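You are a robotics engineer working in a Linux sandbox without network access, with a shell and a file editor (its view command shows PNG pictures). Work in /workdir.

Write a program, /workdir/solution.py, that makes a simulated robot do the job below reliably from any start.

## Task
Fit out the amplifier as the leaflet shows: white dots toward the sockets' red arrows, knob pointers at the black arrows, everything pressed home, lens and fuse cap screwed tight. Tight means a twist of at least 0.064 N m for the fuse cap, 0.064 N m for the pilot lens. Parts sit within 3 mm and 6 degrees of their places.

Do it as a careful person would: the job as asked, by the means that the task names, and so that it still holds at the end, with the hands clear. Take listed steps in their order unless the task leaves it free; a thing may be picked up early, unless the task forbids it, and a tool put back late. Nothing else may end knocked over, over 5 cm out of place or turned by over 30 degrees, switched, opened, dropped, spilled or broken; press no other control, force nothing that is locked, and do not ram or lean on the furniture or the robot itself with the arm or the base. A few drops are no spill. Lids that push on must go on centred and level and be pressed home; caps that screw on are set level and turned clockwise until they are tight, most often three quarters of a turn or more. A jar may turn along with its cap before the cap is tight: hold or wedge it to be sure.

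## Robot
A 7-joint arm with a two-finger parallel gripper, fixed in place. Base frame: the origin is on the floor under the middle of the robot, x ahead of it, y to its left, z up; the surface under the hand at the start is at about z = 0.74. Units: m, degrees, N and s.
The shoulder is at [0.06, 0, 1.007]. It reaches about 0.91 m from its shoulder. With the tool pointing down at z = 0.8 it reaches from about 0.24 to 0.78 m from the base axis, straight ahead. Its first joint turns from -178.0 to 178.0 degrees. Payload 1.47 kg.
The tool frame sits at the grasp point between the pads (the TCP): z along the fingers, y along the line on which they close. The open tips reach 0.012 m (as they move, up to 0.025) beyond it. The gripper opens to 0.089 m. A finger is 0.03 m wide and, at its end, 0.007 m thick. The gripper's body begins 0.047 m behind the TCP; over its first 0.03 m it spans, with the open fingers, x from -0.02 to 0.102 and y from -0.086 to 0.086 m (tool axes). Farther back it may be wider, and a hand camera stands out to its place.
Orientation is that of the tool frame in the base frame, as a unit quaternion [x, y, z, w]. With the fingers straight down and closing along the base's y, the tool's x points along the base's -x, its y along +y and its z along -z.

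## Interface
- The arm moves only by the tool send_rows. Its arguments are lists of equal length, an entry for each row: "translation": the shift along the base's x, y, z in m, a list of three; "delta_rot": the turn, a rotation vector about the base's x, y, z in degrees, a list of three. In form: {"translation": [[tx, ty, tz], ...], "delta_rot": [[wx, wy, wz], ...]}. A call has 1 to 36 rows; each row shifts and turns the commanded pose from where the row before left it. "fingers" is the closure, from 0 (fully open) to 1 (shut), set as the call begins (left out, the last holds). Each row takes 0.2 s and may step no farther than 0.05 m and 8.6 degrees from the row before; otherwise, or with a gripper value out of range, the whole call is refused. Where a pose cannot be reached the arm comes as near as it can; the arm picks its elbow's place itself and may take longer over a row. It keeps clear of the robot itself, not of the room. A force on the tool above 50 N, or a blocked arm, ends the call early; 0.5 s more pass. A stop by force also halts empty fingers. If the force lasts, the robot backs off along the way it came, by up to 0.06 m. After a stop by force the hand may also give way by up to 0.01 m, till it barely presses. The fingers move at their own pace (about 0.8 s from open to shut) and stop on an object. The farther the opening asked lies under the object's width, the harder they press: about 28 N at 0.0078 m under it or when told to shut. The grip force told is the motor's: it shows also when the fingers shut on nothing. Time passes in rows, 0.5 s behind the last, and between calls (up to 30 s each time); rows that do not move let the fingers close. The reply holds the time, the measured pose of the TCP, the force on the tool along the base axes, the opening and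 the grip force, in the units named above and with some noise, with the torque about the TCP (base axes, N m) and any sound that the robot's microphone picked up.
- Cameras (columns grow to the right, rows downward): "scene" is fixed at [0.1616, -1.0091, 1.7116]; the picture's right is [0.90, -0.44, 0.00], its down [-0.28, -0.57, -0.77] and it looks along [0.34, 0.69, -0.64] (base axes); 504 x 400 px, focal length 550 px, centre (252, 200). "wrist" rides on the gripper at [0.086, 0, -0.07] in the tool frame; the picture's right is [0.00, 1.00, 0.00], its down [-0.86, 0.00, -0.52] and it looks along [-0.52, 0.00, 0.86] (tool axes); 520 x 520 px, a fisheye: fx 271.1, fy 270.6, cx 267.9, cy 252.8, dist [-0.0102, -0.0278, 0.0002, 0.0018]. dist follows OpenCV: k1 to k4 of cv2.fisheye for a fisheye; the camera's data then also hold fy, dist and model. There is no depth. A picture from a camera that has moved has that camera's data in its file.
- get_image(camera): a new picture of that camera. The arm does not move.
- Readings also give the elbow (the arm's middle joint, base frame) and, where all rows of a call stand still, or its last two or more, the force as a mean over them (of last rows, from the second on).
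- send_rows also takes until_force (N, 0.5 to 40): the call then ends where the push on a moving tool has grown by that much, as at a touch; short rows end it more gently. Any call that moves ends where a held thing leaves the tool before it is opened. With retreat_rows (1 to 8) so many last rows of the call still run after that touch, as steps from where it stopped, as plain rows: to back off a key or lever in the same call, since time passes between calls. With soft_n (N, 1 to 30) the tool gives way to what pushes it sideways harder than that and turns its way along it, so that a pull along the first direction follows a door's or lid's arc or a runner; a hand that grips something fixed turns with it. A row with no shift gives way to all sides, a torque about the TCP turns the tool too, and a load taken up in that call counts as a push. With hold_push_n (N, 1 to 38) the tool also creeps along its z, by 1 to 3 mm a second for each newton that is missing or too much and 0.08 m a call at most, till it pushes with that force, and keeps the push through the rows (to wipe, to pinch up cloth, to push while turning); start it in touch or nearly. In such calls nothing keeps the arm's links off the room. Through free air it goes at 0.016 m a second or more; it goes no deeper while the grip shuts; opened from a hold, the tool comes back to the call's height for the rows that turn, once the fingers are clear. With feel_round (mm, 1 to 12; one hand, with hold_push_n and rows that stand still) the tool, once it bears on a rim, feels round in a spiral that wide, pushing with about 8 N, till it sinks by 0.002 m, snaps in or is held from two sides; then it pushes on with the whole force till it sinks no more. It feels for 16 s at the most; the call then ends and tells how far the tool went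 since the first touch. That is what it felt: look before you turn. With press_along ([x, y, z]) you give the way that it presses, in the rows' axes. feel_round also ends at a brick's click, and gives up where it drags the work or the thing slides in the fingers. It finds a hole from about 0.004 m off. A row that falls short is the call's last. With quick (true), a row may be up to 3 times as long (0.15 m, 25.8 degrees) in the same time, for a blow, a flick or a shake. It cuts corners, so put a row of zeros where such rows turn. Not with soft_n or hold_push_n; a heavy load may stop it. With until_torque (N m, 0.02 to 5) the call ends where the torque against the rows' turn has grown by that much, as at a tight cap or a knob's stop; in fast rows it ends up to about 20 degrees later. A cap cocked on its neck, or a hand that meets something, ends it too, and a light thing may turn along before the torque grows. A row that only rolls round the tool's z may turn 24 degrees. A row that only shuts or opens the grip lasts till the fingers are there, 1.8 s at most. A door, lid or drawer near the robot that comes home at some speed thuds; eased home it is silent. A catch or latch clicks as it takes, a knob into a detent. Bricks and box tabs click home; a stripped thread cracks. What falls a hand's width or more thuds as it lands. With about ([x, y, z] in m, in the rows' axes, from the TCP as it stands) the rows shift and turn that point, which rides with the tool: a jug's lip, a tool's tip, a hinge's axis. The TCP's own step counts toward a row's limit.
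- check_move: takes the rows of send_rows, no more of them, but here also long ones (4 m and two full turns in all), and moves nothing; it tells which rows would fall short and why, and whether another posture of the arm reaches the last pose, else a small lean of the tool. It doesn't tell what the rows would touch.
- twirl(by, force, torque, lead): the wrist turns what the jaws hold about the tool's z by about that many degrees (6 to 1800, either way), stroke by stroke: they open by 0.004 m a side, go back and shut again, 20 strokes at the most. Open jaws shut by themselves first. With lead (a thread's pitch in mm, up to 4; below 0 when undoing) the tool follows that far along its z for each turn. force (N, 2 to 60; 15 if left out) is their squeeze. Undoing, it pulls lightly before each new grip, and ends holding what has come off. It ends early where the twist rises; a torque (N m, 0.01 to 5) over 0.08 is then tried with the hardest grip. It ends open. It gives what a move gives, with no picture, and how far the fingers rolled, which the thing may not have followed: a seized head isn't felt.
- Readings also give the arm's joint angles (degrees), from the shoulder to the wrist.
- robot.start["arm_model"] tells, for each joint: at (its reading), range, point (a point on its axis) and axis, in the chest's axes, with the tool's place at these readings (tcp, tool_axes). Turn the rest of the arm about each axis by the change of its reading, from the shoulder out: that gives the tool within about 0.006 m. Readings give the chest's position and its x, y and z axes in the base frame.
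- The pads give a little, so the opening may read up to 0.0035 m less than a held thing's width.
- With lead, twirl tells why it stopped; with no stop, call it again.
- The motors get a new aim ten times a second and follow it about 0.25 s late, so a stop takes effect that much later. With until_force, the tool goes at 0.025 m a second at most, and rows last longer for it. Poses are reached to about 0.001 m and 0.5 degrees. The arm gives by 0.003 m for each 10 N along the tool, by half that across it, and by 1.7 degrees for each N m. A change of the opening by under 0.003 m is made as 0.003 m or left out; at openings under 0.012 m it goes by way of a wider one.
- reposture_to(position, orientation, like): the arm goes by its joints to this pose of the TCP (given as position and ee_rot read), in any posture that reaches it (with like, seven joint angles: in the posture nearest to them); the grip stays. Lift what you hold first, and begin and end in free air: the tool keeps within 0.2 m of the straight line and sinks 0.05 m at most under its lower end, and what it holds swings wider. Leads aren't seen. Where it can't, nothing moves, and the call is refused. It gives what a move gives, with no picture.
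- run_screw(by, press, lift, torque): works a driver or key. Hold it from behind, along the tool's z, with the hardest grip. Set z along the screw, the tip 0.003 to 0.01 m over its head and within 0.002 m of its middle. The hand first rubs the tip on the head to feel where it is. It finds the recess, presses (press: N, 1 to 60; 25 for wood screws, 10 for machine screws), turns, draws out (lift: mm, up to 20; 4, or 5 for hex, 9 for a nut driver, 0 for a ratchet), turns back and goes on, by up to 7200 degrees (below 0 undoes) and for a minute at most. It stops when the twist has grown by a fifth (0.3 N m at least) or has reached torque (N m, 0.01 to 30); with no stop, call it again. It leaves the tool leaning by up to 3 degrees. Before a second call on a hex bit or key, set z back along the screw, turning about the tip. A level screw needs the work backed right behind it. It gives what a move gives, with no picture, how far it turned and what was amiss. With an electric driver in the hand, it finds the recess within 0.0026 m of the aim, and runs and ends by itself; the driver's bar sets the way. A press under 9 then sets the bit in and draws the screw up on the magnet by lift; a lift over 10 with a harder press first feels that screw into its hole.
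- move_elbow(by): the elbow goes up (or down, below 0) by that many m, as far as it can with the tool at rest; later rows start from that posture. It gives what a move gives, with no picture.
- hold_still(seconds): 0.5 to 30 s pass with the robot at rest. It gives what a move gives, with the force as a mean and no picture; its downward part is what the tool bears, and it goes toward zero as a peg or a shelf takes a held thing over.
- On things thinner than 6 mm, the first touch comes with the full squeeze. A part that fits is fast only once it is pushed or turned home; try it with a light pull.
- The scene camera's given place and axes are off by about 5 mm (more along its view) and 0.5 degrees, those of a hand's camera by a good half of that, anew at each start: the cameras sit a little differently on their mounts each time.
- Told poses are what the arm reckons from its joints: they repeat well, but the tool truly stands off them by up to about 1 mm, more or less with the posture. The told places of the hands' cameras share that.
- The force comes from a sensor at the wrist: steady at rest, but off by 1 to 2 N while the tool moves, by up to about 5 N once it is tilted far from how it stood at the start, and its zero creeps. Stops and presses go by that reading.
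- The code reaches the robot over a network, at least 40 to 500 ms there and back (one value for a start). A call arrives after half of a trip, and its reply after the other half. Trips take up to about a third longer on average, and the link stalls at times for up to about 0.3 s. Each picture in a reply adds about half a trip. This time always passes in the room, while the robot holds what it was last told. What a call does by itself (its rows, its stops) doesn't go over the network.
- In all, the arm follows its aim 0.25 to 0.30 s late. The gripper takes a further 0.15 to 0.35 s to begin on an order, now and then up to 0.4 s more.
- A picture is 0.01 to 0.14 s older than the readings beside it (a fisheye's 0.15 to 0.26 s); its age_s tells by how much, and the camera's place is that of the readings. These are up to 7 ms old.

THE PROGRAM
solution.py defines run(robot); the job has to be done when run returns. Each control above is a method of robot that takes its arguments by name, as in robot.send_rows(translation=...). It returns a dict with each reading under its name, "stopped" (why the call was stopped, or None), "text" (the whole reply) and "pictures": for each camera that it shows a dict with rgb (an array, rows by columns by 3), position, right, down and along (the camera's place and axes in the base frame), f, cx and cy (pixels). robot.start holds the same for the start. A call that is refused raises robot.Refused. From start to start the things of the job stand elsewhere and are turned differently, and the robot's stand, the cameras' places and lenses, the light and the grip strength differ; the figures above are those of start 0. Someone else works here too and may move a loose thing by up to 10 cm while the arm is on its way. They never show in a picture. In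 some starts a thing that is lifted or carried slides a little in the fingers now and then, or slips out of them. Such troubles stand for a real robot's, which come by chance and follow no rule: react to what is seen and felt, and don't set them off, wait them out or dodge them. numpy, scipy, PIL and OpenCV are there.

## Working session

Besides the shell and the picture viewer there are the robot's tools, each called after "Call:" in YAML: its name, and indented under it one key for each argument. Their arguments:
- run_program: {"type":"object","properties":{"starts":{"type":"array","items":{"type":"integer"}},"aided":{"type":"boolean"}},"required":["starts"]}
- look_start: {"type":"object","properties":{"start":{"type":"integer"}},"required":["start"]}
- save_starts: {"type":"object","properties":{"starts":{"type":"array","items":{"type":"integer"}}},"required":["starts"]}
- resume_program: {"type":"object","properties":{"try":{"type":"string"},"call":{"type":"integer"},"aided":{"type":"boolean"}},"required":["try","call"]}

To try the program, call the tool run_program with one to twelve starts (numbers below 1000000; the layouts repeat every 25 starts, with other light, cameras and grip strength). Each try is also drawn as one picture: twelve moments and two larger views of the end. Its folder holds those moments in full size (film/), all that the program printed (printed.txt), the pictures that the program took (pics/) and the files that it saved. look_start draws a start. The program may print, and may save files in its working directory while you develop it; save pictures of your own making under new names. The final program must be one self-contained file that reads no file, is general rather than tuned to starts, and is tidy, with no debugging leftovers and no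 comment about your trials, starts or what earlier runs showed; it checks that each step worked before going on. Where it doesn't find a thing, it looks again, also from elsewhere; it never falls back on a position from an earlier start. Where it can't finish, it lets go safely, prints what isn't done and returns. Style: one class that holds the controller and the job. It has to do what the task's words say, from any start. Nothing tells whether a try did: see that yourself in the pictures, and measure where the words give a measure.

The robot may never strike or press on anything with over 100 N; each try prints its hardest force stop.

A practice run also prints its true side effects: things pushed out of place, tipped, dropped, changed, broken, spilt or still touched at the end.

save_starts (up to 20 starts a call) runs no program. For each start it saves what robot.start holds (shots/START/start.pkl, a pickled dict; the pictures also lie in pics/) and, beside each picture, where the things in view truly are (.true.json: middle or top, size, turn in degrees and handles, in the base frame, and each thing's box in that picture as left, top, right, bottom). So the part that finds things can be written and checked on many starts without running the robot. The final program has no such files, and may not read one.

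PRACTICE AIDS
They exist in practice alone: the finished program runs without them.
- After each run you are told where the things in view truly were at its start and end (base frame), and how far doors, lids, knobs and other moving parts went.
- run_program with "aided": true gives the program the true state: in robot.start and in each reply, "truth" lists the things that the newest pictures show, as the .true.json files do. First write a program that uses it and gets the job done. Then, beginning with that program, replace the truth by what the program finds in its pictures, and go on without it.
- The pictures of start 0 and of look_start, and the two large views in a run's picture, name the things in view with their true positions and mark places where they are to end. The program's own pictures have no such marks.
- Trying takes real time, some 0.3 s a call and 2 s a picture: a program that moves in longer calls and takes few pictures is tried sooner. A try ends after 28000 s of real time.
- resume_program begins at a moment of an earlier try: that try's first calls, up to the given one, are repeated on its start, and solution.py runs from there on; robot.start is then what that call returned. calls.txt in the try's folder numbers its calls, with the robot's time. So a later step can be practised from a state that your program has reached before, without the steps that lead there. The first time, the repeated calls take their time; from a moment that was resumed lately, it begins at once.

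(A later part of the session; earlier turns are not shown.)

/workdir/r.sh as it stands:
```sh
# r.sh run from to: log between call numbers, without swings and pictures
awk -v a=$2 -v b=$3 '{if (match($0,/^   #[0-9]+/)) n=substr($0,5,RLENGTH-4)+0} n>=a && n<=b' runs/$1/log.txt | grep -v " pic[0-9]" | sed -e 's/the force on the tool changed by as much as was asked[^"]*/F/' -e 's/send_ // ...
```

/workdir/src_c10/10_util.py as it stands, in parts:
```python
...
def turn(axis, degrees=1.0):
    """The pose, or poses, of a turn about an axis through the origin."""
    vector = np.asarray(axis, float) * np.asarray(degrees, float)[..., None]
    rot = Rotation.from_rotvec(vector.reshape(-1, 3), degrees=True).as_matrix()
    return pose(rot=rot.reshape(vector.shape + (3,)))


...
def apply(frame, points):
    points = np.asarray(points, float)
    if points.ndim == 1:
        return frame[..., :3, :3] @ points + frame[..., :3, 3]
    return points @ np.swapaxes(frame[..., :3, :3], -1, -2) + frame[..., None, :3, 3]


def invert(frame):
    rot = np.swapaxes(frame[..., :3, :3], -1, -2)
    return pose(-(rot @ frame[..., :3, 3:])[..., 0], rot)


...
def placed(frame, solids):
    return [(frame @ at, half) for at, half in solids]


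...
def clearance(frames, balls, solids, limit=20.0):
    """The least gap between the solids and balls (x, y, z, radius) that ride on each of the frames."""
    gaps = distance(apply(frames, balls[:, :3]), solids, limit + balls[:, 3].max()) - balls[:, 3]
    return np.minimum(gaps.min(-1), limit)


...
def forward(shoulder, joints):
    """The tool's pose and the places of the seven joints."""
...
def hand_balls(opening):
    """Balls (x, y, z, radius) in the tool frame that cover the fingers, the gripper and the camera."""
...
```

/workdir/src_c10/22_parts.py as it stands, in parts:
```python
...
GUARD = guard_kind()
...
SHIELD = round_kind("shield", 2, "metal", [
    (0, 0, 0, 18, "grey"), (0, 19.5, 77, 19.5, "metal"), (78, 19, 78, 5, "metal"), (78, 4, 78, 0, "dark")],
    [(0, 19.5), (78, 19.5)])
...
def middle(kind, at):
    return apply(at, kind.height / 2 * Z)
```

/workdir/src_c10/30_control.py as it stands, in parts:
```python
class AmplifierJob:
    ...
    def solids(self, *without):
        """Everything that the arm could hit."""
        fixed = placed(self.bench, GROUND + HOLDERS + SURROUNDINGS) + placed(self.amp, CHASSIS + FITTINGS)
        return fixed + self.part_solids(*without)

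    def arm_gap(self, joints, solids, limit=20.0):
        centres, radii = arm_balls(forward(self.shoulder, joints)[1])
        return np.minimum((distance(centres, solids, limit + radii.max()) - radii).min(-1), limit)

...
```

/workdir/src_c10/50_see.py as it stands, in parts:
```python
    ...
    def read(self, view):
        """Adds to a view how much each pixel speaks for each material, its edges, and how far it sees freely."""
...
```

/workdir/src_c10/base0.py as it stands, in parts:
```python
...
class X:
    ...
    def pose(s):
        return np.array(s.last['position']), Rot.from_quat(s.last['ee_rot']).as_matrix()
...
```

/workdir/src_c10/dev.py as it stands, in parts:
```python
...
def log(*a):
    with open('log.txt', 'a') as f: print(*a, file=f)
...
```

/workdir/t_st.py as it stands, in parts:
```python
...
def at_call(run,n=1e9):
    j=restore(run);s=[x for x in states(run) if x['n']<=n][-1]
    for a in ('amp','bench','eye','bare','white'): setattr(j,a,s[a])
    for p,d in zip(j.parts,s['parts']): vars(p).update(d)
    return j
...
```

```bash
cd /workdir && cat > tmp/fuse.py <<'E'
import re,glob
for f in sorted(glob.glob('runs/02[5-8]_*/log.txt')):
    L=open(f).read().split('\n')
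    on=False
    for i,l in enumerate(L):
        if l.startswith('> put_in') or l.startswith('> screw'): on='put_in fuse' in l
        if on and l.startswith('< plan_hop fuse'): plan=l[16:75]
        if on and l.startswith('< lower'):
            out=[]
            for m in L[i-1:]:
                if m.startswith('< seat') or m.startswith('! ') or 'fingers' in m: out.append(m[:22]); break
                g=re.search(r'K\[ *(\S+) +(\S+) +(\S+?) *\]',m)
                if g: out.append('%.1f,%.1f,%.1f'%(float(g[1])+64,float(g[2])+118,float(g[3])-850))
            print(f[5:16],plan.split('end')[0][-12:],'|',' '.join(out)[:260])
E
python tmp/fuse.py
```

```text
026_start20 l) lean 0>0  | 0.1,-0.3,16.2 1.3,0.1,16.9 -2.5,-0.6,18.0 0.3,-0.3,16.4 0.2,0.4,0.0 < seat  above 0.7 
027_start25 l) lean 0>0  | -0.1,0.2,17.4 1.5,-0.1,18.5 -0.6,0.2,17.7 -0.5,-2.1,18.8 -0.1,1.6,0.9 < seat  above 1.1 
027_start26 l) lean 0>0  | 0.7,0.1,17.5 2.2,-0.4,18.5 -1.0,0.9,0.7 < seat  above 1.2 
027_start27 l) lean 0>0  | 0.4,0.3,0.9 < seat  above 1.2 
027_start28 l) lean 0>0  | 0.0,0.2,16.9 2.2,-0.4,18.6 -1.0,0.0,0.8 < seat  above 1.1 
027_start29 l) lean 0>0  | 0.3,-0.1,0.0 < seat  above 1.1 
027_start30 l) lean 0>0  | -0.1,-0.1,0.3 < seat  above 1.1 
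027_start31 l) lean 0>0  | 0.5,-0.2,0.6 < seat  above 1.1 
027_start32 l) lean 0>0  | 0.4,0.2,0.1 < seat  above 0.8 
027_start33 l) lean 0>0  | 1.4,0.1,0.2 < seat  above 1.0 
027_start34 l) lean 0>0  | -0.2,-0.3,17.8 1.8,0.1,18.6 -1.8,0.3,3.9 < seat  above 4.0 
027_start35 l) lean 0>0  | 0.1,-0.4,-0.1 < seat  above 0.9 
027_start49 l) lean 0>0  | -0.3,-0.4,17.7 1.6,0.5,19.1 -2.0,-0.8,17.2 -0.7,-0.9,1.1 < seat  above 1.0 
028_start36 l) lean 0>0  | 0.0,-0.1,0.8 < seat  above 1.1 
028_start37 l) lean 0>0  | 0.6,-0.1,0.4 < seat  above 1.1 
028_start38 l) lean 0>0  | -0.3,0.0,16.7 2.4,-0.2,18.2 -1.6,0.2,0.2 < seat  above 0.8 
028_start39 l) lean 0>0  | 0.1,-0.3,17.4 -2.1,0.3,18.7 1.6,0.1,0.4 < seat  above 0.8 
028_start40 l) lean 0>0  | 0.3,0.1,0.0 < seat  above 1.1 
028_start41 l) lean 0>0  | 0.3,0.6,17.1 2.9,-0.2,18.4 -1.1,0.3,16.4 1.2,-1.9,18.5 -0.3,1.3,16.5 4.4,0.2,18.3 -1.8,0.5,16.6 1.6,-2.0,18.7 -1.1,1.4,16.7 2.4,1.6,18.4 -0.5,-1.6,18.5 5.5,0.5,18.5 -4.6,-0.3,18.4 7.9,-0.6,17.1 -6.4,-0.1,18.7 ! seat the fuse didn't
028_start41 l) lean 0>0  | -11.7,-90.8,-47.7 -12.4,-89.9,-47.3 -10.2,-92.4,-45.9 -10.6,-90.2,-46.7 -11.9,-91.5,-46.5 -13.4,-88.7,-45.8 -10.2,-94.1,-45.7 -10.9,-89.4,-46.8 -11.5,-93.1,-45.8 -13.1,-90.3,-47.8 -9.5,-91.8,-46.2 -14.3,-86.1,-45.7 -9.1,-95.9,-46.0 -14.5,-85.4,-45.8 -8.4,-97.0
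028_start41  lean 14>15  | -3.3,-2.1,16.5 -2.1,-1.8,17.3 -4.7,-2.2,-0.7 < seat  above -0.1 
028_start42 l) lean 0>0  | 0.4,0.1,17.2 -0.7,-0.3,17.0 0.9,0.3,18.5 0.4,0.9,18.0 -0.1,-0.9,18.3 -1.4,0.0,2.6 < seat  above 2.6 
028_start43 l) lean 0>0  | 0.5,0.0,18.8 2.2,-0.3,18.7 -1.4,0.6,17.4 -0.2,-2.0,18.6 -0.3,1.4,18.2 4.7,0.6,18.4 -3.2,-0.3,18.6 1.6,-1.6,18.5 -1.1,1.4,16.9 2.4,1.3,18.8 -1.1,-1.5,18.3 5.3,0.5,18.2 -5.0,-0.7,18.4 7.0,0.4,7.8 < seat  above 8.0 
028_start44 l) lean 0>0  | -0.3,0.0,0.1 < seat  above 0.8 
028_start48 l) lean 0>0  | 0.5,-0.2,0.3 < seat  above 0.8 
```

```bash
cd /workdir && cat t_st.py | head -60; cat off.py | head -40
```

```text
from off import *
def states(run):
    S=[]
    with open(run+'/state.pkl','rb') as g:
        while True:
            try: S.append(pickle.load(g))
            except EOFError: return S
def at_call(run,n=1e9):
    j=restore(run);s=[x for x in states(run) if x['n']<=n][-1]
    for a in ('amp','bench','eye','bare','white'): setattr(j,a,s[a])
    for p,d in zip(j.parts,s['parts']): vars(p).update(d)
    return j
def last_views(run,j,n=1e9,k=2):
    return [view_of(j,x) for x in load_views(run) if x[0]<=n][-k:]
if __name__=='__main__':
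    ims=[]
    for a in sys.argv[1].split(','):
        r,n=a.split(':');run='runs/'+r;j=at_call(run,int(n))
        for v in last_views(run,j,int(n),int(sys.argv[2]) if len(sys.argv)>2 else 1):
            im=label(v.rgb,'%s #%d'%(r[4:],v.n))
            for p in j.parts:
                if p.at is not None and not p.fitted:
                    for q in project(v,apply(p.at,p.kind.skin)): cv2.circle(im,(int(q[0]),int(q[1])),0,(0,255,0),-1)
            ims.append(im[:440])
    save(tile(ims,3))
import glob,sys,pickle,json,time,os
exec(''.join(open(f).read() for f in sorted(glob.glob('/workdir/src/[0-8]*.py'))))
np.set_printoptions(precision=1,suppress=True,linewidth=200)
cv2.setNumThreads(1)
class Fake:
    class Refused(Exception): pass
    def __init__(s,start): s.start=start
def load_views(run):
    out=[]
    with open(run+'/views.pkl','rb') as f:
        while True:
            try: out.append(pickle.load(f))
            except EOFError: return out
def tile(ims,k):
    h=max(i.shape[0] for i in ims);w=max(i.shape[1] for i in ims)
    ims=[np.pad(i,((0,h-i.shape[0]),(0,w-i.shape[1]),(0,0))) for i in ims]
    while len(ims)%k: ims=ims+[np.zeros_like(ims[0])]
    return np.vstack([np.hstack(ims[i:i+k]) for i in range(0,len(ims),k)])
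def label(im,t,y=14):
    im=np.ascontiguousarray(np.clip(im,0,255).astype(np.uint8));cv2.putText(im,str(t),(3,y),0,0.45,(255,255,0),1);return im
def save(im,name='a'): cv2.imwrite('/workdir/tmp/%s.png'%name,np.clip(im,0,255).astype(np.uint8)[:,:,::-1])
def restore(run):
    j=AmplifierJob(Fake(pickle.load(open(run+'/start.pkl','rb'))))
    if os.path.exists(run+'/cal.pkl'):
        j.amp,j.eye=pickle.load(open(run+'/cal.pkl','rb'));j.bench=j.amp
    return j
def view_of(j,rec):
    j.reading=rec[2];v=j.make_view(list(rec[1]['pictures'].values())[0]);v.truth=rec[1].get('truth');v.n=rec[0];return v
RUNS=sorted(glob.glob('/workdir/runs/012_start*'),key=lambda r:int(r.split('start')[1]))
def close_views(run):
    """[(truth, [views])] of a survey run"""
    j=restore(run);L=load_views(run);todo=pickle.load(open(run+'/todo.pkl','rb'));k=11;out=[]
    for t in todo:
        if 'cartridge' in t['name']: continue
        n=2 if max(t['size'])>0.05 or 'lens' in t['name'] else 1
        out.append((t,[view_of(j,x) for x in L[k:k+n]]));k+=n
    return j,out
def billboard(v,c,size,n=300,up=None,ticks=0):
    d=unit(v.pose[:3,3]-c);f=along(c,d,v.pose[:3,1] if up is None else -np.asarray(up,float))
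    P=plan_view(f,size/2,size/2,size/(n-1));px=project(v,P).astype(np.float32)
```

```bash
cd /workdir && cat > tmp/sw.py <<'E'
from t_st import *
run='runs/028_start43';j=at_call(run,766)
g=[p for p in j.parts if p.kind is GUARD][0]
a=np.array([29,42,-1,74,26,112,25.]);b=np.array([-3,0,-12,107,30,73,-116.]);b2=np.array([-15,0,0,107,30,73,-116.])
T=forward(j.shoulder,a)[0]
Tg=j.amp@pose((0,0,0))
# held pose: tool at grasp
q=np.array([27,58,-1,56,25,119,26.]);Ts=forward(j.shoulder,q)[0];Tt=Ts@pose(50*Z)
inh=invert(Tt)@g.at;load=np.c_[apply(inh,GUARD.skin),np.full(len(GUARD.skin),2.)]
S=j.solids(g)
for e in (b,b2):
    steps=np.linspace(a,e,21);F=forward(j.shoulder,steps)[0]
    print('K',[tuple(apply(invert(j.amp),f[:3,3]).round().astype(int)) for f in F[::4]])
    print('load',clearance(F,load,S,60).round())
    print('hand',clearance(F,hand_balls(44),S,60).round())
    print('arm',j.arm_gap(steps,S,60).round())
# straight cartesian
A,B=forward(j.shoulder,a)[0],forward(j.shoulder,b)[0]
rv=Rotation.from_matrix(B[:3,:3]@A[:3,:3].T).as_rotvec(degrees=True);sh=np.linspace(0,1,21)
F=pose(A[:3,3]+np.outer(sh,B[:3,3]-A[:3,3]),turn(rv,sh)[:,:3,:3]@A[:3,:3])
print(np.linalg.norm(rv),'cart load',clearance(F,load,S,60).round());print('hand',clearance(F,hand_balls(44),S,60).round())
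E
PYTHONPATH=. python tmp/sw.py
```

```text
Traceback (most recent call last):
  File "/workdir/tmp/sw.py", line 1, in <module>
    from t_st import *
  File "/workdir/t_st.py", line 1, in <module>
    from off import *
  File "/workdir/off.py", line 2, in <module>
    exec(''.join(open(f).read() for f in sorted(glob.glob('/workdir/src/[0-8]*.py'))))
    ~~~~^^^^^^^^^^^^^^^^^^^^^^^^^^^^^^^^^^^^^^^^^^^^^^^^^^^^^^^^^^^^^^^^^^^^^^^^^^^^^^
  File "<string>", line 9, in <module>
ModuleNotFoundError: No module named 'cv2'
```

View /workdir/runs/028_start43/film/10_1557s.png

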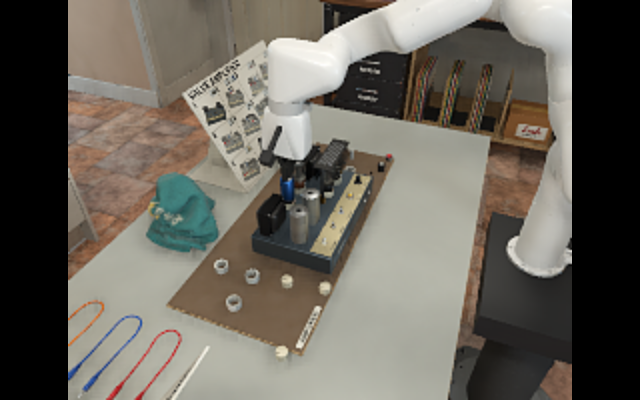

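```bash
cd /workdir && PYTHONPATH=.:$PYTHONPATH python tmp/sw.py
```

```text
K [(np.int64(-157), np.int64(236), np.int64(909)), (np.int64(-105), np.int64(188), np.int64(933)), (np.int64(-60), np.int64(129), np.int64(961)), (np.int64(-27), np.int64(59), np.int64(990)), (np.int64(-9), np.int64(-19), np.int64(1022)), (np.int64(-7), np.int64(-101), np.int64(1054))]
load [56. 56. 57. 59. 58. 53. 41. 35. 28. 21. 20. 26. 18. 21. 32. 40. 47. 53. 59. 60. 60.]
hand [60. 60. 60. 60. 57. 57. 57. 49. 47. 51. 59. 60. 60. 60. 60. 60. 60. 60. 60. 60. 60.]
arm [60. 60. 60. 60. 60. 60. 60. 60. 60. 60. 60. 60. 60. 60. 60. 60. 60. 60. 60. 60. 60.]
K [(np.int64(-157), np.int64(236), np.int64(909)), (np.int64(-104), np.int64(187), np.int64(936)), (np.int64(-59), np.int64(127), np.int64(964)), (np.int64(-27), np.int64(57), np.int64(993)), (np.int64(-9), np.int64(-20), np.int64(1024)), (np.int64(-7), np.int64(-101), np.int64(1054))]
load [56. 57. 58. 60. 60. 52. 41. 36. 30. 23. 25. 29. 22. 27. 36. 45. 48. 54. 60. 60. 60.]
hand [60. 60. 60. 60. 57. 57. 58. 51. 49. 54. 60. 60. 60. 60. 60. 60. 60. 60. 60. 60. 60.]
arm [60. 60. 60. 60. 60. 60. 60. 60. 60. 60. 60. 60. 60. 60. 60. 60. 60. 60. 60. 60. 60.]
118.63592667938967 cart load [56. 51. 44. 45. 50. 47. 33. 20. 19. 31. 36. 33. 35. 27. 24. 30. 41. 55. 58. 60. 60.]
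hand [60. 60. 60. 60. 60. 60. 60. 60. 60. 60. 60. 60. 60. 60. 60. 60. 60. 60. 60. 60. 60.]
```

```bash
cd /workdir && for r in 028_start38 028_start39; do echo == $r; grep -n -B7 -A4 -E "stopped in|stopped" runs/$r/log.txt | grep -B7 -A4 -E "50 N|above|limit" | grep -v "changed by as much" | head -0; grep -n -E "stopped|blocked|force on" runs/$r/log.txt | grep -v "changed by as much" | grep -v "torque" | cut -c1-260; done; grep -h -o "swing.*\[['\"].*" runs/02[5-8]_*/log.txt | cut -c1-220 | head -20
```

```text
== 028_start38
308:   #278 t490 send_ K[  -9.9 -224.9  807.3] F[-0.9  1.   1.7] w27.8/21 {'fingers': 0.787} ['stops so far: 1, the hardest at 50 N', 'stopped in row 1: the force on the tool passed its limit at 50 N (the readings are from after the stop); the commanded pose i
== 028_start39
384:   #340 t592 send_ K[ 60.1 300.4 806.5] F[ 0.5 -0.2  0.7] w28.3/22 {'fingers': 0.787} ['stops so far: 1, the hardest at 50 N', 'stopped in row 1: the force on the tool passed its limit at 50 N (the readings are from after the stop); the commanded pose is n
swing K[-29. 379. 848.] q[ 33  24   1 106  -3  48  16] dq17 ['stopped: the held thing left the tool; the commanded pose is now the measured one']
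swing K[-59. -52. 865.] q[-19   0   2 140  18  28 -47] dq2 ['stopped: the held thing left the tool; the commanded pose is now the measured one']
swing K[-277. -295.  811.] q[ -77   23    0  119   47   61 -136] dq16 ['stopped: the held thing left the tool; the commanded pose is now the measured one']
swing K[254. 245. 880.] q[  6  54   1  56 -22  55 -23] dq0 ['stopped: the held thing left the tool; the commanded pose is now the measured one']
swing K[-188.    3.  832.] q[-49  -6  13 150  15  31 -54] dq74 ['stopped: the held thing left the tool; the commanded pose is now the measured one']
swing K[  17.  206. 1024.] q[  17   -4   -8  120  -38   51 -101] dq38 ['heard: thud', 'stopped: the held thing left the tool; the commanded pose is now the measured one']
swing K[-67. 269. 811.] q[ 31  28   1 104  -7  62 -19] dq55 ['stopped: the held thing left the tool; the commanded pose is now the measured one']
swing K[   9. -232.  951.] q[-19  18   0  99   0  52  -6] dq0 ['stops so far: 1, the hardest at 50 N']
swing K[  -2.  127. 1065.] q[10  6  6 99 -1 59 91] dq6 ['stops so far: 1, the hardest at 50 N']
swing K[ -8. 125. 905.] q[16 22  0 99  0 59 90] dq0 ['stops so far: 1, the hardest at 50 N']
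swing K[-65. 207. 926.] q[ 30   7  -3 121  -7  37 148] dq3 ['stops so far: 1, the hardest at 50 N']
swing K[-74. 203. 879.] q[ 30  12  -3 121  -6  37 147] dq3 ['stops so far: 1, the hardest at 50 N']
swing K[ -3. 126. 975.] q[ 17  16  -1  97   0  62 135] dq1 ['stops so far: 1, the hardest at 50 N']
swing K[ -8. 124. 924.] q[ 17  21  -1  97   0  62 136] dq1 ['stops so far: 1, the hardest at 50 N']
swing K[-24.  54. 928.] q[ 15  24  -1  91 -12  77 138] dq1 ['stops so far: 1, the hardest at 50 N']
swing K[-19.  55. 976.] q[ 15  19  -1  91 -12  77 138] dq0 ['stops so far: 1, the hardest at 50 N']
swing K[-101.  295.  848.] q[ 41  32   0  92 -14  68 137] dq0 ['stops so far: 1, the hardest at 50 N']
swing K[-96. 245. 868.] q[ 28  13   1 122  12  34 140] dq1 ['stops so far: 1, the hardest at 50 N']
swing K[-45. 230. 872.] q[20 46  0 65 16 92 27] dq0 ['stops so far: 1, the hardest at 50 N']
swing K[-58. 226. 822.] q[20 51  0 65 15 92 27] dq0 ['stops so far: 1, the hardest at 50 N']
```

```bash
cd /workdir && sh r.sh 028_start38 255 284 NOTHING 200; echo; sh r.sh 028_start39 316 346 NOTHING 200;  grep -l "stops so far" runs/02[5-8]_*/log.txt
```

```text
 #255 t458 swing K[ 32. -173. 919.] q[ -8 29 -1 86 -17 67 119] dq1 
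 #256 t459 swing K[ 22. -172. 868.] q[ -7 34 -1 86 -16 67 119] dq1 
< locate . K[ -9.8 -225.1 784. ] tilt 0 head 0.0 q0.69 TRUE d[-1.2 -0.9 -0.3] tilt 0 yaw -29.0 ft [0.749, 0.819] cpu4
 #259 t465 swing K[ 32. -172. 921.] q[ -7 29 -2 86 -16 67 119] dq0 
 #260 t467 swing K[ 2. -164. 956.] q[-18 6 1 122 43 30 117] dq1 
 #261 t468 swing K[ -15. -158. 857.] q[-18 16 0 122 43 30 116] dq0 
< dot_in None from 160 
 #264 t471 swing K[ 1. -164. 956.] q[-17 6 0 122 43 30 116] dq0 
 #265 t475 swing K[ 15. -261. 976.] q[ -8 40 -2 63 -32 91 -11] dq2 
 #266 t476 swing K[ 1. -259. 872.] q[ -8 51 -2 63 -32 91 -11] dq2 
< dot_in None from 1 
 #269 t478 swing K[ 11. -261. 924.] q[ -8 45 -3 63 -32 91 -12] dq0 
 #270 t480 swing K[ -92. -259. 839.] q[-29 28 -1 100 10 67 16] dq1 
< dot_in -118.6 from -99 
< find_dot True K[ -9.8 -225.1 784. ] tilt 0 head -118.6 q0.69 TRUE d[-1.2 -0.9 -0.3] tilt 0 yaw -29.0 ft [0.749, 0.819] 
< plan_fit pream hop(0.4/0.2 final) lean 0>0 end K[ -8. 125. 840.] pitch 0 
> take pream hop(0.4/0.2 final) call 272
 #273 t484 swing K[ 1. -229. 906.] q[-20 23 0 98 0 54 -6] dq0 
 #274 t484 swing K[ -9. -225. 856.] q[-20 27 0 99 0 53 -6] dq0 
< confirm True 
 #277 t489 K[ -9.6 -225.2 805.2] F[-0.2 0.1 0.2] w35.9/0 u7 
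 #278 t490 K[ -9.9 -224.9 807.3] F[-0.9 1. 1.7] w27.8/21 g [, 'stopped in row 1: the force on the tool passed its limit at 50 N (the readings are from after the stop); the commanded pose is now the me
 #279 t493 K[ -9.4 -225.1 847.5] F[-0.4 0.1 -0.3] w27.8/27 u15 []
 #280 t495 swing K[ 9. -232. 951.] q[-19 18 0 99 0 52 -6] dq0 []
 #281 t498 swing K[ -2. 127. 1065.] q[10 6 6 99 -1 59 91] dq6 []
 #282 t499 swing K[ -8. 125. 905.] q[16 22 0 99 0 59 90] dq0 []
 #283 t501 K[ -7.9 125.5 880.5] F[ 0. 0. -0.4] w27.8/28 u5 []
 #284 t504 K[ -7.9 123.6 874.6] F[-0.2 -0.9 0.3] w27.8/27 u4 [, "stopped in row 9: F"]
< lower above 10.8 

 #316 t553 K[329.4 324.1 770. ] F[ 0. -0.7 0.4] w29.3/26 g 
 #317 t556 K[329.1 324.3 809.5] F[-0.2 -0.7 -0.4] w29.3/26 u15 
 #318 t557 swing K[327. 340. 839.] q[ -82 17 3 132 58 72 -154] dq0 
 #319 t560 swing K[ 28. 299. 947.] q[-18 38 -2 67 -21 85 -43] dq2 
 #320 t561 swing K[ 46. 293. 844.] q[-17 48 -2 67 -21 85 -43] dq2 
 #321 t563 K[ 46.8 292.3 817.6] F[0.1 0.4 0.6] w29.3/26 u5 
 #322 t567 K[ 46.8 292.3 802.5] F[-0.5 0.9 1.4] w29.3/26 u4 S17
< lower above 1.4 
< seat above 1.4 
 #323 t569 K[ 46.8 292.3 802.6] F[0. 0.8 0.8] w36.0/0 g 
 #324 t570 K[ 25.6 280.2 845.8] F[0.2 0.4 0.5] w36.0/0 
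 #325 t574 swing K[ 36. 281. 936.] q[ -23 14 2 112 -31 36 -152] dq2 
 #326 t575 swing K[ 43. 278. 884.] q[ -23 19 1 112 -31 36 -151] dq1 
 #329 t578 swing K[ 61. 363. 867.] q[ -39 44 0 70 13 78 -132] dq0 
< locate . K[ 60.1 300.1 784. ] tilt 0 head 0.0 q0.69 TRUE d[ 0.4 -0.5 -0. ] tilt 0 yaw -116.0 ft [0.749, 0.819] 
 #332 t582 swing K[128. 344. 846.] q[ -33 17 -1 122 -28 29 -119] dq1 
< dot_in 153.6 from 152 
< find_dot True K[ 60.1 300.1 784. ] tilt 0 head 153.6 q0.69 TRUE d[ 0.4 -0.5 -0. ] tilt 0 yaw -116.0 ft [0.749, 0.819] 
< plan_fit pream hop(0.7/0.2 final) lean 0>0 end K[ -8. 62. 840.] pitch 0 
> take pream hop(0.7/0.2 final) call 334
 #335 t586 swing K[ 50. 305. 907.] q[ -28 23 0 97 0 54 -152] dq0 
 #336 t587 swing K[ 60. 300. 856.] q[ -29 29 0 97 0 54 -152] dq0 
< confirm True 
 #339 t591 K[ 60. 300.5 805.8] F[-0.1 0.6 0.3] w36.0/0 u7 
 #340 t592 K[ 60.1 300.4 806.5] F[ 0.5 -0.2 0.7] w28.3/22 g [, 'stopped in row 1: the force on the tool passed its limit at 50 N (the readings are from after the stop); the commanded pose is now the m
 #341 t595 K[ 59.8 300.5 847.4] F[ 0.2 0.4 -0.3] w28.3/23 u15 []
 #342 t596 swing K[ 49. 306. 899.] q[ -29 24 1 97 0 53 -152] dq0 []
 #343 t600 swing K[ -17. 63. 1007.] q[-2 15 -2 94 1 61 26] dq2 []
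 #344 t601 swing K[ -9. 62. 904.] q[-2 25 -2 94 1 61 25] dq2 []
 #345 t602 K[ -8.5 62. 879.9] F[0.3 0.1 0. ] w28.3/22 u5 []
 #346 t607 K[ -8.3 61.9 863.7] F[0.3 0.3 0.9] w28.3/22 u4 [, "stopped in row 18: F"]
< lower above 0.7 
< seat above 0.7 
runs/028_start38/log.txt
runs/028_start39/log.txt
```

```bash
cd /workdir && grep -B4 -H "swing.*held thing left" runs/02[5-8]_*/log.txt | grep -E "swing|^--" | sed -e 's/runs.//' -e 's/.log.txt//' | cut -c1-120; grep -c . runs/028_start43/calls.txt; grep -h "swing" runs/02[78]_*/log.txt | grep -o "dq[0-9]*" | sort | uniq -c | sort -k2.3n | tr '\n' ' '
```

```text
025_start20:   #143 t269 swing K[-29. 379. 848.] q[ 33  24   1 106  -3  48  16] dq17 ['stopped: the held thing left the 
--
025_start20:   #1162 t2079 swing K[-59. -52. 865.] q[-19   0   2 140  18  28 -47] dq2 ['stopped: the held thing left the
--
025_start22:   #79 t138 swing K[-277. -295.  811.] q[ -77   23    0  119   47   61 -136] dq16 ['stopped: the held thing 
--
027_start26:   #144 t312 swing K[254. 245. 880.] q[  6  54   1  56 -22  55 -23] dq0 ['stopped: the held thing left the t
--
027_start26:   #750 t1473 swing K[-188.    3.  832.] q[-49  -6  13 150  15  31 -54] dq74 ['stopped: the held thing left 
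--
027_start29-   #648 t1138 swing K[  -1.  359. 1034.] q[ 24  -9   1 128 -54  41 -90] dq1 
027_start29:   #649 t1140 swing K[  17.  206. 1024.] q[  17   -4   -8  120  -38   51 -101] dq38 ['heard: thud', 'stopped
--
028_start37:   #1022 t1966 swing K[-67. 269. 811.] q[ 31  28   1 104  -7  62 -19] dq55 ['stopped: the held thing left th
--
028_start42:   #89 t203 swing K[-188.  361.  850.] q[  34    2    6  143   89   30 -132] dq0 ['stopped: the held thing l
--
028_start47-   #469 t788 swing K[-206.  504.  844.] q[ 73  43  -1  89 -41  96 145] dq1 
028_start47:   #470 t788 swing K[-207.  504.  844.] q[ 73  43   0  89 -41  96 145] dq24 ['stopped: the held thing left t
1015
      1 dq16       1 dq17       1 dq18       1 dq19       1 dq24       1 dq38       1 dq55       1 dq74       3 dq15       4 dq14       4 dq20       9 dq13      17 dq12      20 dq11      26 dq10      26 dq9      51 dq7      57 dq8      85 dq6     161 dq5     367 dq4     615 dq3    1444 dq2    2642 dq0    2648 dq1 
```

```bash
cd /workdir && cat > tmp/sw2.py <<'E'
import re,glob,numpy as np
rows=[]
for d in sorted(glob.glob('runs/02[78]_*')):
    T={int(l.split()[0]):float(l.split()[1]) for l in open(d+'/calls.txt') if l[0].isdigit()}
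    prev=None
    for l in open(d+'/log.txt'):
        g=re.match(r'\s+#(\d+) t\d+ swing K\[(.*?)\] q\[(.*?)\] dq(\d+)',l)
        if g:
            n=int(g[1]);q=np.array(g[3].split(),float);k=np.array(g[2].split(),float)
            if prev and prev[0]==n-1 and 'stopped' not in l: rows.append((d[5:],n,T[n]-T[n-1],np.abs(q-prev[1]).max(),int(np.abs(q-prev[1]).argmax())+1,int(g[4]),np.linalg.norm(k-prev[2])))
            prev=(n,q,k)
dt=np.array([r[2] for r in rows]);dq=np.array([r[3] for r in rows]);run=np.array([r[0] for r in rows])
res=np.zeros(len(rows))
for r in set(run):
    m=run==r;A=np.c_[np.ones(m.sum()),dq[m]];c=np.linalg.lstsq(A,dt[m],rcond=None)[0];res[m]=dt[m]-A@c
    if r.endswith(('43','36','25')): print(r,c,res[m].std())
print(len(rows),np.percentile(res,[1,10,50,90,99,99.9]))
for i in np.argsort(-res)[:14]: print(rows[i][:2],'%.1f'%rows[i][2],rows[i][3:6],'%.0f'%rows[i][6],'%.2f'%res[i])
print([ (r,x) for r,x in zip(rows,res) if r[0].endswith('43') and r[1]==774])
E
python tmp/sw2.py
```

```text
028_start36 [1.18096747 0.01947514] 0.34957807094559934
027_start25 [0.95958534 0.02033181] 0.3281411106848833
028_start43 [1.2062458 0.0194654] 0.3862711566968477
3563 [-0.3444547  -0.2641858  -0.16124438  0.59642721  0.7914064   1.48258344]
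('028_start43', 533) 5.6 (np.float64(109.0), 7, 4) 595 2.27
('028_start38', 327) 4.6 (np.float64(95.0), 7, 3) 162 1.60
('028_start42', 308) 4.3 (np.float64(77.0), 7, 2) 431 1.50
('027_start32', 432) 4.1 (np.float64(76.0), 7, 0) 306 1.50
('028_start39', 611) 5.1 (np.float64(131.0), 7, 1) 339 1.47
('028_start36', 280) 4.2 (np.float64(83.0), 7, 0) 410 1.40
('028_start47', 171) 4.3 (np.float64(100.0), 1, 1) 675 1.29
('027_start28', 744) 4.6 (np.float64(121.0), 7, 1) 563 1.22
('028_start48', 157) 4.8 (np.float64(117.0), 7, 2) 626 1.21
('028_start37', 618) 2.8 (np.float64(24.0), 1, 20) 388 1.14
('028_start43', 753) 4.0 (np.float64(85.0), 6, 1) 586 1.14
('028_start40', 571) 6.4 (np.float64(210.0), 7, 1) 390 1.09
('027_start32', 584) 3.6 (np.float64(73.0), 5, 3) 402 1.06
('028_start36', 714) 2.7 (np.float64(24.0), 1, 20) 391 1.05
[(('028_start43', 774, 3.7999999999999545, np.float64(141.0), 7, 12, np.float64(385.78361810735305)), np.float64(-0.1508669482222844))]
```

```bash
cd /workdir && cat build.sh && cat > exp/swing.py <<'E'
def run(robot):
    np.set_printoptions(precision=1, suppress=True)
    sh = np.array([60, 0, 1007.])
    a = np.array(robot.start['joint angles'], float); b = np.array([-15, 0, 0, 107, 30, 73, -116.])
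    print(a)
    for k in range(1, 11):
        q = a + (b - a) * k / 10; T = forward(sh, q)[0]
        o = robot.reposture_to(position=(T[:3, 3] / 1000).tolist(), orientation=Rotation.from_matrix(T[:3, :3]).as_quat().tolist(), like=q.tolist())
        print(k, np.round(o['joint angles']), [l for l in o['text'].split('\n') if l.startswith(('heard', 'stop'))])
        if 3 <= k <= 7:
            o = robot.get_image(camera='scene')
            print([(t['centre'], t.get('tilt'), t.get('yaw')) for t in o.get('truth') or [] if 'guard' in t['name']])
E
sh build.sh exp/swing.py
```

```text
#!/bin/sh
# build.sh [experiment file]: without one, the clean program
if [ -n "$1" ]; then cat src/[0-8]*.py src/dev.py "$1" > solution.py; else cat src/[0-9]*.py > solution.py; fi
python3 -m py_compile solution.py && wc -l solution.py
2167 solution.py
```

Call:
resume_program:
  try: "028_start43"
  call: 773
  aided: true

```text
start 43: the program ran to its end; ended at 1465 s after 15 calls; force stops 0; side effects: amp guard is still touched; picture: runs/029_start43/film.png
truly, at the start (base frame, m): plug-in capacitor middle [0.738, 0.223, 0.765], turned -168.0 degrees; rectifier valve middle [0.716, 0.077, 0.766], turned 103.0 degrees; preamp valve middle [0.78, 0.393, 0.758], turned 105.0 degrees; preamp valve middle [0.583, 0.371, 0.763], turned -161.0 degrees; power valve middle [0.739, -0.009, 0.763], turned -152.0 degrees; power valve middle [0.536, -0.204, 0.763], turned 18.0 degrees; valve shield middle [0.468, 0.352, 0.768], turned 170.0 degrees; valve shield middle [0.695, 0.455, 0.759], turned 75.0 degrees; valve guard middle [0.618, -0.169, 0.777], turned -47.0 degrees; fuse cap middle [0.477, -0.193, 0.76], turned 127.0 degrees; pilot lens middle [0.47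, -0.257, 0.757], turned 156.0 degrees; pointer knob middle [0.55, 0.29, 0.756], turned -65.0 degrees; pointer knob middle [0.469, 0.277, 0.756], turned -47.0 degrees; pointer knob middle [0.491, 0.442, 0.749], turned -36.0 degrees
truly, at the end (base frame, m): plug-in capacitor middle [0.627, 0.112, 0.845], turned -90.0 degrees; rectifier valve middle [0.627, 0.048, 0.855], turned -87.0 degrees; preamp valve middle [0.557, 0.205, 0.84], turned -90.0 degrees; power valve middle [0.557, 0.034, 0.85], turned -90.0 degrees; power valve middle [0.557, -0.02, 0.85], turned -85.0 degrees; valve shield middle [0.557, 0.205, 0.843], turned 98.0 degrees; valve shield middle [0.557, 0.142, 0.843], turned -54.0 degrees; valve guard middle [0.565, 0.0, 1.022], turned 89.0 degrees; fuse cap middle [0.477, -0.193, 0.76], turned 127.0 degrees; pilot lens middle [0.47, -0.257, 0.757], turned 156.0 degrees; pointer knob middle [0.55, 0.29, 0.756], turned -65.0 degrees; pointer knob middle [0.469, 0.277, 0.756], turned -47.0 degrees; pointer knob middle [0.491, 0.442, 0.749], turned -36.0 degrees; amplifier chassis middle [0.565, 0.08, 0.809], turned -90.0 degrees; brown kit board middle [0.605, 0.08, 0.757], turned -90.0 degrees; amplifier leaflet middle [0.88, -0.17, 0.873], turned -90.0 degrees
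[ 28.6  41.5  -1.1  74.3  25.4 112.3  25.1]
1 [ 24.  38.  -0.  77.  26. 108.  11.] []
2 [ 19.  33.   0.  81.  26. 104.  -3.] []
3 [ 15.  29.   0.  84.  26. 101. -17.] []
[([0.466, 0.246, 0.92], 64, 62.0)]
4 [ 10.  25.   0.  88.  27.  96. -31.] []
[([0.489, 0.219, 0.933], 55, 63.0)]
5 [  6.  21.   0.  91.  28.  92. -46.] []
[([0.511, 0.189, 0.947], 44, 66.0)]
6 [  2.  16.  -0.  94.  28.  88. -60.] []
[([0.529, 0.155, 0.962], 34, 68.0)]
7 [ -1.  12.  -1.  97.  29.  85. -74.] []
[([0.544, 0.12, 0.977], 23, 73.0)]
8 [ -4.   9.  -3. 100.  29.  81. -88.] []
9 [  -7.    4.   -4.  104.   30.   77. -102.] []
10 [  -9.    0.   -6.  107.   30.   73. -116.] []
```

```bash
cd /workdir && cat > exp/swing.py <<'E'
def run(robot):
    np.set_printoptions(precision=1, suppress=True)
    sh = np.array([60, 0, 1007.])
    a = np.array(robot.start['joint angles'], float); b = np.array([-15, 0, 0, 107, 30, 73, -116.])
    T = forward(sh, b)[0]
    o = robot.reposture_to(position=(T[:3, 3] / 1000).tolist(), orientation=Rotation.from_matrix(T[:3, :3]).as_quat().tolist(), like=b.tolist())
    print(o['text'])
E
sh build.sh exp/swing.py
```

```text
2162 solution.py
```

Call:
resume_program:
  try: "028_start43"
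  call: 773
  aided: true

```text
start 43: the program ran to its end; ended at 1454 s after 1 calls; force stops 0; side effects: amp guard is still touched; picture: runs/030_start43/film.png
truly, at the start (base frame, m): plug-in capacitor middle [0.738, 0.223, 0.765], turned -168.0 degrees; rectifier valve middle [0.716, 0.077, 0.766], turned 103.0 degrees; preamp valve middle [0.78, 0.393, 0.758], turned 105.0 degrees; preamp valve middle [0.583, 0.371, 0.763], turned -161.0 degrees; power valve middle [0.739, -0.009, 0.763], turned -152.0 degrees; power valve middle [0.536, -0.204, 0.763], turned 18.0 degrees; valve shield middle [0.468, 0.352, 0.768], turned 170.0 degrees; valve shield middle [0.695, 0.455, 0.759], turned 75.0 degrees; valve guard middle [0.618, -0.169, 0.777], turned -47.0 degrees; fuse cap middle [0.477, -0.193, 0.76], turned 127.0 degrees; pilot lens middle [0.47, -0.257, 0.757], turned 156.0 degrees; pointer knob middle [0.55, 0.29, 0.756], turned -65.0 degrees; pointer knob middle [0.469, 0.277, 0.756], turned -47.0 degrees; pointer knob middle [0.491, 0.442, 0.749], turned -36.0 degrees
truly, at the end (base frame, m): plug-in capacitor middle [0.627, 0.112, 0.845], turned -90.0 degrees; rectifier valve middle [0.627, 0.048, 0.855], turned -87.0 degrees; preamp valve middle [0.557, 0.205, 0.842], turned -89.0 degrees; power valve middle [0.557, 0.034, 0.85], turned -90.0 degrees; power valve middle [0.557, -0.02, 0.85], turned -85.0 degrees; valve shield middle [0.557, 0.205, 0.844], turned 102.0 degrees; valve shield middle [0.557, 0.142, 0.844], turned -163.0 degrees; valve guard middle [0.565, 0.001, 1.021], turned 90.0 degrees; fuse cap middle [0.477, -0.193, 0.76], turned 127.0 degrees; pilot lens middle [0.47, -0.257, 0.757],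 turned 156.0 degrees; pointer knob middle [0.55, 0.29, 0.756], turned -65.0 degrees; pointer knob middle [0.469, 0.277, 0.756], turned -47.0 degrees; pointer knob middle [0.491, 0.442, 0.749], turned -36.0 degrees; amplifier chassis middle [0.565, 0.08, 0.809], turned -90.0 degrees; brown kit board middle [0.605, 0.08, 0.757], turned -90.0 degrees; amplifier leaflet middle [0.88, -0.17, 0.873], turned -90.0 degrees
clock: 1453.5
position: [0.5582, -0.0229, 1.0539]
ee_rot: [0.675, 0.695, 0.227, -0.102]
force: [-0.2, -0.3, -1.2]
moment: [0.04, -0.08, -0.02]
grip_width: 0.0441
finger_force: 27.5
joint angles: [-4.1, -0.1, -10.9, 107.3, 30.1, 72.7, -115.9]
elbow: [0.1101, -0.0139, 1.3003]
chest position: [-0.0001, 0.0, 1.007]
chest axes: [[1.0, -0.0001, 0.0], [0.0001, 1.0, 0.0], [0.0, 0.0, 1.0]]
heard: pop, pop, pop, pop
```

```bash
cd /workdir && ls runs/030_start43/film; tail -3 runs/030_start43/calls.txt; tail -17 runs/029_start43/calls.txt; ls runs/029_start43/film
```

```text
00_1448s.png
01_1448s.png
02_1448s.png
03_1448s.png
04_1448s.png
05_1448s.png
06_1454s.png
07_1454s.png
08_1454s.png
09_1454s.png
10_1454s.png
11_1454s.png
772 1442.1 s send_rows
773 1449.7 s reposture_to
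774 1453.5 s reposture_to
772 1448.3 s send_rows
773 1449.7 s reposture_to
774 1451.0 s reposture_to
775 1452.2 s reposture_to
776 1453.5 s reposture_to
777 1453.7 s get_image
778 1455.9 s reposture_to
779 1456.2 s get_image
780 1457.5 s reposture_to
781 1457.8 s get_image
782 1459.2 s reposture_to
783 1459.4 s get_image
784 1460.8 s reposture_to
785 1461.0 s get_image
786 1462.4 s reposture_to
787 1463.7 s reposture_to
788 1464.9 s reposture_to
00_0s.png
01_53s.png
02_129s.png
03_183s.png
04_285s.png
05_438s.png
06_674s.png
07_879s.png
08_1086s.png
09_1274s.png
10_1456s.png
11_1465s.png
```

```bash
cd /workdir && cat >> tmp/sw.py <<'E'
print()
a=np.array([28.6,41.5,-1.1,74.3,25.4,112.3,25.1]);s=np.linspace(0,1,81)[:,None]
sh=[p for p in j.parts if p.kind is SHIELD]
for e,nm in ((np.array([-4.1,-.1,-10.9,107.3,30.1,72.7,-115.9]),'robot end'),(b2,'my end')):
  print(nm)
  for name,m in [('J%d'%(k+1),np.eye(7)[k]) for k in (0,1,3,5,6)]+[('wrist',np.r_[0,0,0,0,1,1,1]),('J12',np.r_[1,1,0,0,0,0,0])]:
    out=[]
    for d in (-.2,-.15,-.1,-.05,0,.05,.1,.15,.2):
        F=forward(j.shoulder,a+(e-a)*(s+d*4*s*(1-s)*m))[0]
        out.append('%3.0f/%3.0f'%tuple(clearance(F,load,placed(p.at,p.kind.solids),60).min() for p in sh))
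    print('%6s'%name,' '.join(out))
print([apply(invert(j.amp),p.at[:3,3]) for p in sh])
for k in (3,4,5,6,7): print(middle(GUARD,forward(j.shoulder,a+(b2-a)*k/10)[0]@inh))
E
PYTHONPATH=.:$PYTHONPATH python tmp/sw.py | tail -23
```

```text
robot end
    J1  52/ 35  49/ 31  45/ 26  41/ 22  36/ 17  30/ 10  24/  4  18/ -1  11/ -4
    J2  -6/-17   1/-15  11/ -8  23/  3  36/ 17  50/ 30  60/ 45  60/ 59  60/ 60
    J4  60/ 40  60/ 32  51/ 26  43/ 21  36/ 17  30/ 13  25/ 10  21/ 10  19/  8
    J6  50/ 44  46/ 38  43/ 30  39/ 23  36/ 17  34/ 10  33/  4  34/ -0  36/ -1
    J7  26/ -5  28/  4  31/  7  34/ 12  36/ 17  38/ 21  40/ 24  41/ 28  43/ 31
 wrist  39/  9  37/  8  36/ 13  36/ 17  36/ 17  37/ 14  38/ 12  39/ 12  26/ 12
   J12  13/ -4  17/  1  22/  5  29/ 11  36/ 17  44/ 24  54/ 30  60/ 32  60/ 32
my end
    J1  59/ 45  56/ 40  52/ 34  47/ 28  41/ 21  34/ 11  25/  3  17/ -2   8/-10
    J2  -3/-18   7/-12  17/ -5  29/  7  41/ 21  54/ 35  60/ 48  60/ 60  60/ 60
    J4  60/ 45  60/ 37  56/ 31  48/ 26  41/ 21  35/ 17  30/ 14  26/ 13  23/ 12
    J6  54/ 47  51/ 41  47/ 34  44/ 27  41/ 21  39/ 15  38/  9  38/  5  41/  4
    J7  30/ -3  33/  6  36/ 11  39/ 16  41/ 21  43/ 26  45/ 29  46/ 32  48/ 36
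 wrist  43/ 12  42/ 10  41/ 16  41/ 21  41/ 21  42/ 19  43/ 18  41/ 17  28/ 18
   J12  24/  7  27/  9  31/ 12  35/ 17  41/ 21  47/ 24  54/ 28  60/ 25  60/ 23
[array([ -8.,  62., 805.]), array([ -8., 125., 805.])]
[465.9 244.9 916.8]
[490.6 218.  930.4]
[512.7 187.9 944.7]
[531.5 154.8 959.6]
[546.7 119.2 975. ]
```

```bash
cd /workdir && cat > tmp/sw3.py <<'E'
from off import *
import re
rows=[]
for d in sorted(glob.glob('runs/02[78]_*')):
    T={int(l.split()[0]):float(l.split()[1]) for l in open(d+'/calls.txt') if l[0].isdigit()}
    prev=None
    for l in open(d+'/log.txt'):
        g=re.match(r'\s+#(\d+) t\d+ swing K\[(.*?)\] q\[(.*?)\] dq(\d+)',l)
        if g:
            n=int(g[1]);q=np.array(g[3].split(),float)
            if prev and prev[0]==n-1 and 'stopped' not in l:
                F=forward(np.zeros(3),np.linspace(prev[1],q,30))[0]
                rot=np.linalg.norm(Rotation.from_matrix(F[-1,:3,:3]@F[0,:3,:3].T).as_rotvec(degrees=True))
                arc=np.linalg.norm(np.diff(F[:,:3,3],axis=0),axis=1).sum()
                rows.append((int(d.split('start')[1]),n,T[n]-T[n-1],np.abs(q-prev[1]).max(),rot,np.linalg.norm((F[-1]-F[0])[:3,3]),arc,int(g[4])))
            prev=(n,q)
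R=np.array(rows)
base={r:np.median(R[(R[:,0]==r)&(R[:,3]<7),2]) for r in set(R[:,0])}
dt=R[:,2]-[base[r] for r in R[:,0]]
for lo,hi in ((10,20),(20,30),(30,45),(45,60),(60,80),(80,100),(100,130),(130,160),(160,200),(200,330)):
    m=(R[:,3]>=lo)&(R[:,3]<hi)
    A=np.c_[np.ones(m.sum()),R[m,3],R[m,4],R[m,6]];c=np.linalg.lstsq(A,dt[m],rcond=None)[0]
    print(lo,hi,m.sum(),'dt %.2f+-%.2f'%(dt[m].mean(),dt[m].std()),(c*[1,100,100,100]).round(2).tolist(),'res %.2f'%(dt[m]-A@c).std())
m=np.flatnonzero((R[:,3]>120)&(R[:,4]<R[:,3]-45))[:8]
for i in m: print(R[i,3:7].round(),dt[i].round(1))
m=np.flatnonzero((R[:,3]<50)&(R[:,6]>330))[:8]
for i in m: print(R[i,3:].round(),dt[i].round(1))
E
PYTHONPATH=.:$PYTHONPATH python tmp/sw3.py
```

```text
10 20 601 dt 0.29+-0.33 [-0.1, 3.28, -0.19, 0.02] res 0.32
20 30 208 dt 0.61+-0.36 [0.16, 1.05, -0.08, 0.11] res 0.35
30 45 331 dt 0.79+-0.35 [-0.09, 1.68, 0.18, 0.1] res 0.31
45 60 227 dt 1.11+-0.38 [-0.25, 2.22, 0.02, 0.08] res 0.34
60 80 236 dt 1.49+-0.41 [-0.47, 2.38, 0.09, 0.1] res 0.35
80 100 163 dt 1.90+-0.43 [-0.15, 2.04, -0.06, 0.12] res 0.37
100 130 151 dt 2.29+-0.44 [0.25, 1.75, -0.13, 0.1] res 0.37
130 160 66 dt 2.93+-0.44 [0.07, 2.09, -0.18, 0.07] res 0.40
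160 200 80 dt 3.52+-0.44 [-0.72, 1.87, 0.45, 0.11] res 0.36
200 330 76 dt 4.54+-0.49 [0.53, 1.69, -0.03, 0.07] res 0.31
[274.  76.  47. 133.] 5.2
[164.  91. 326. 332.] 3.1
[243. 162.  78.  87.] 4.6
[205. 147. 524. 547.] 3.9
[165.  89. 641. 670.] 3.4
[199. 120. 350. 355.] 3.7
[240. 142. 207. 209.] 4.5
[235. 155. 108. 110.] 4.4
[ 39.  60. 373. 386.   0.] 1.5
[ 30.  75. 396. 408.  20.] 0.9
[ 49.   3. 362. 376.   1.] 0.8
[ 46.   3. 378. 393.   1.] 0.7
[ 38.  10. 363. 370.   1.] 0.7
[ 34.  29. 375. 385.   1.] 1.3
[ 42.  59. 431. 443.   2.] 0.9
[ 48.  92. 373. 383.   0.] 0.7
```

```bash
cd /workdir && cat > exp/swing.py <<'E'
def run(robot):
    sh = np.array([60, 0, 1007.])
    a = np.array(robot.start['joint angles'], float); b = np.array([-15, 0, 0, 107, 30, 73, -116.])
    b = a + 0.8 * (b - a)
    T = forward(sh, b)[0]
    o = robot.reposture_to(position=(T[:3, 3] / 1000).tolist(), orientation=Rotation.from_matrix(T[:3, :3]).as_quat().tolist(), like=b.tolist())
    print(b.round(1), o['joint angles'], o['clock'] - robot.start['clock'], o['text'].split('\n')[-1])
E
sh build.sh exp/swing.py
```

```text
2162 solution.py
```

Call:
resume_program:
  try: "028_start43"
  call: 773
  aided: true

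```text
start 43: the program ran to its end; ended at 1454 s after 1 calls; force stops 0; side effects: amp guard is still touched; picture: runs/031_start43/film.png
truly, at the start (base frame, m): plug-in capacitor middle [0.738, 0.223, 0.765], turned -168.0 degrees; rectifier valve middle [0.716, 0.077, 0.766], turned 103.0 degrees; preamp valve middle [0.78, 0.393, 0.758], turned 105.0 degrees; preamp valve middle [0.583, 0.371, 0.763], turned -161.0 degrees; power valve middle [0.739, -0.009, 0.763], turned -152.0 degrees; power valve middle [0.536, -0.204, 0.763], turned 18.0 degrees; valve shield middle [0.468, 0.352, 0.768], turned 170.0 degrees; valve shield middle [0.695, 0.455, 0.759], turned 75.0 degrees; valve guard middle [0.618, -0.169, 0.777], turned -47.0 degrees; fuse cap middle [0.477, -0.193, 0.76], turned 127.0 degrees; pilot lens middle [0.47, -0.257, 0.757], turned 156.0 degrees; pointer knob middle [0.55, 0.29, 0.756], turned -65.0 degrees; pointer knob middle [0.469, 0.277, 0.756], turned -47.0 degrees; pointer knob middle [0.491, 0.442, 0.749], turned -36.0 degrees
truly, at the end (base frame, m): plug-in capacitor middle [0.627, 0.112, 0.845], turned -90.0 degrees; rectifier valve middle [0.627, 0.048, 0.855], turned -87.0 degrees; power valve middle [0.557, 0.034, 0.85], turned -90.0 degrees; power valve middle [0.557, -0.02, 0.85], turned -85.0 degrees; valve shield middle [0.557, 0.205, 0.844], turned 166.0 degrees; valve shield middle [0.557, 0.142, 0.843], turned -54.0 degrees; valve guard middle [0.555, 0.081, 0.991], turned 78.0 degrees; fuse cap middle [0.477, -0.193, 0.76], turned 127.0 degrees; pilot lens middle [0.47, -0.257, 0.757], turned 156.0 degrees; pointer knob middle [0.55, 0.29, 0.756], turned -65.0 degrees; pointer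 knob middle [0.469, 0.277, 0.756], turned -47.0 degrees; pointer knob middle [0.491, 0.442, 0.749], turned -36.0 degrees; amplifier chassis middle [0.565, 0.08, 0.809], turned -90.0 degrees; brown kit board middle [0.605, 0.08, 0.757], turned -90.0 degrees; band t-shirt middle [0.876, 0.2, 0.775], its own corners (two of the hem, then the upper outer ends) [[0.795, 0.204, 0.742], [0.871, 0.223, 0.741], [0.892, 0.101, 0.741], [0.815, 0.273, 0.743]], the middle of its top edge [0.968, 0.147, 0.742], 17% lying open; amplifier leaflet middle [0.88, -0.17, 0.873], turned -90.0 degrees
[ -6.3   8.3  -0.2 100.5  29.1  80.9 -87.8] [-5.8, 8.4, -0.7, 100.4, 29.1, 80.9, -87.8] 4.0 heard: pop, pop
```

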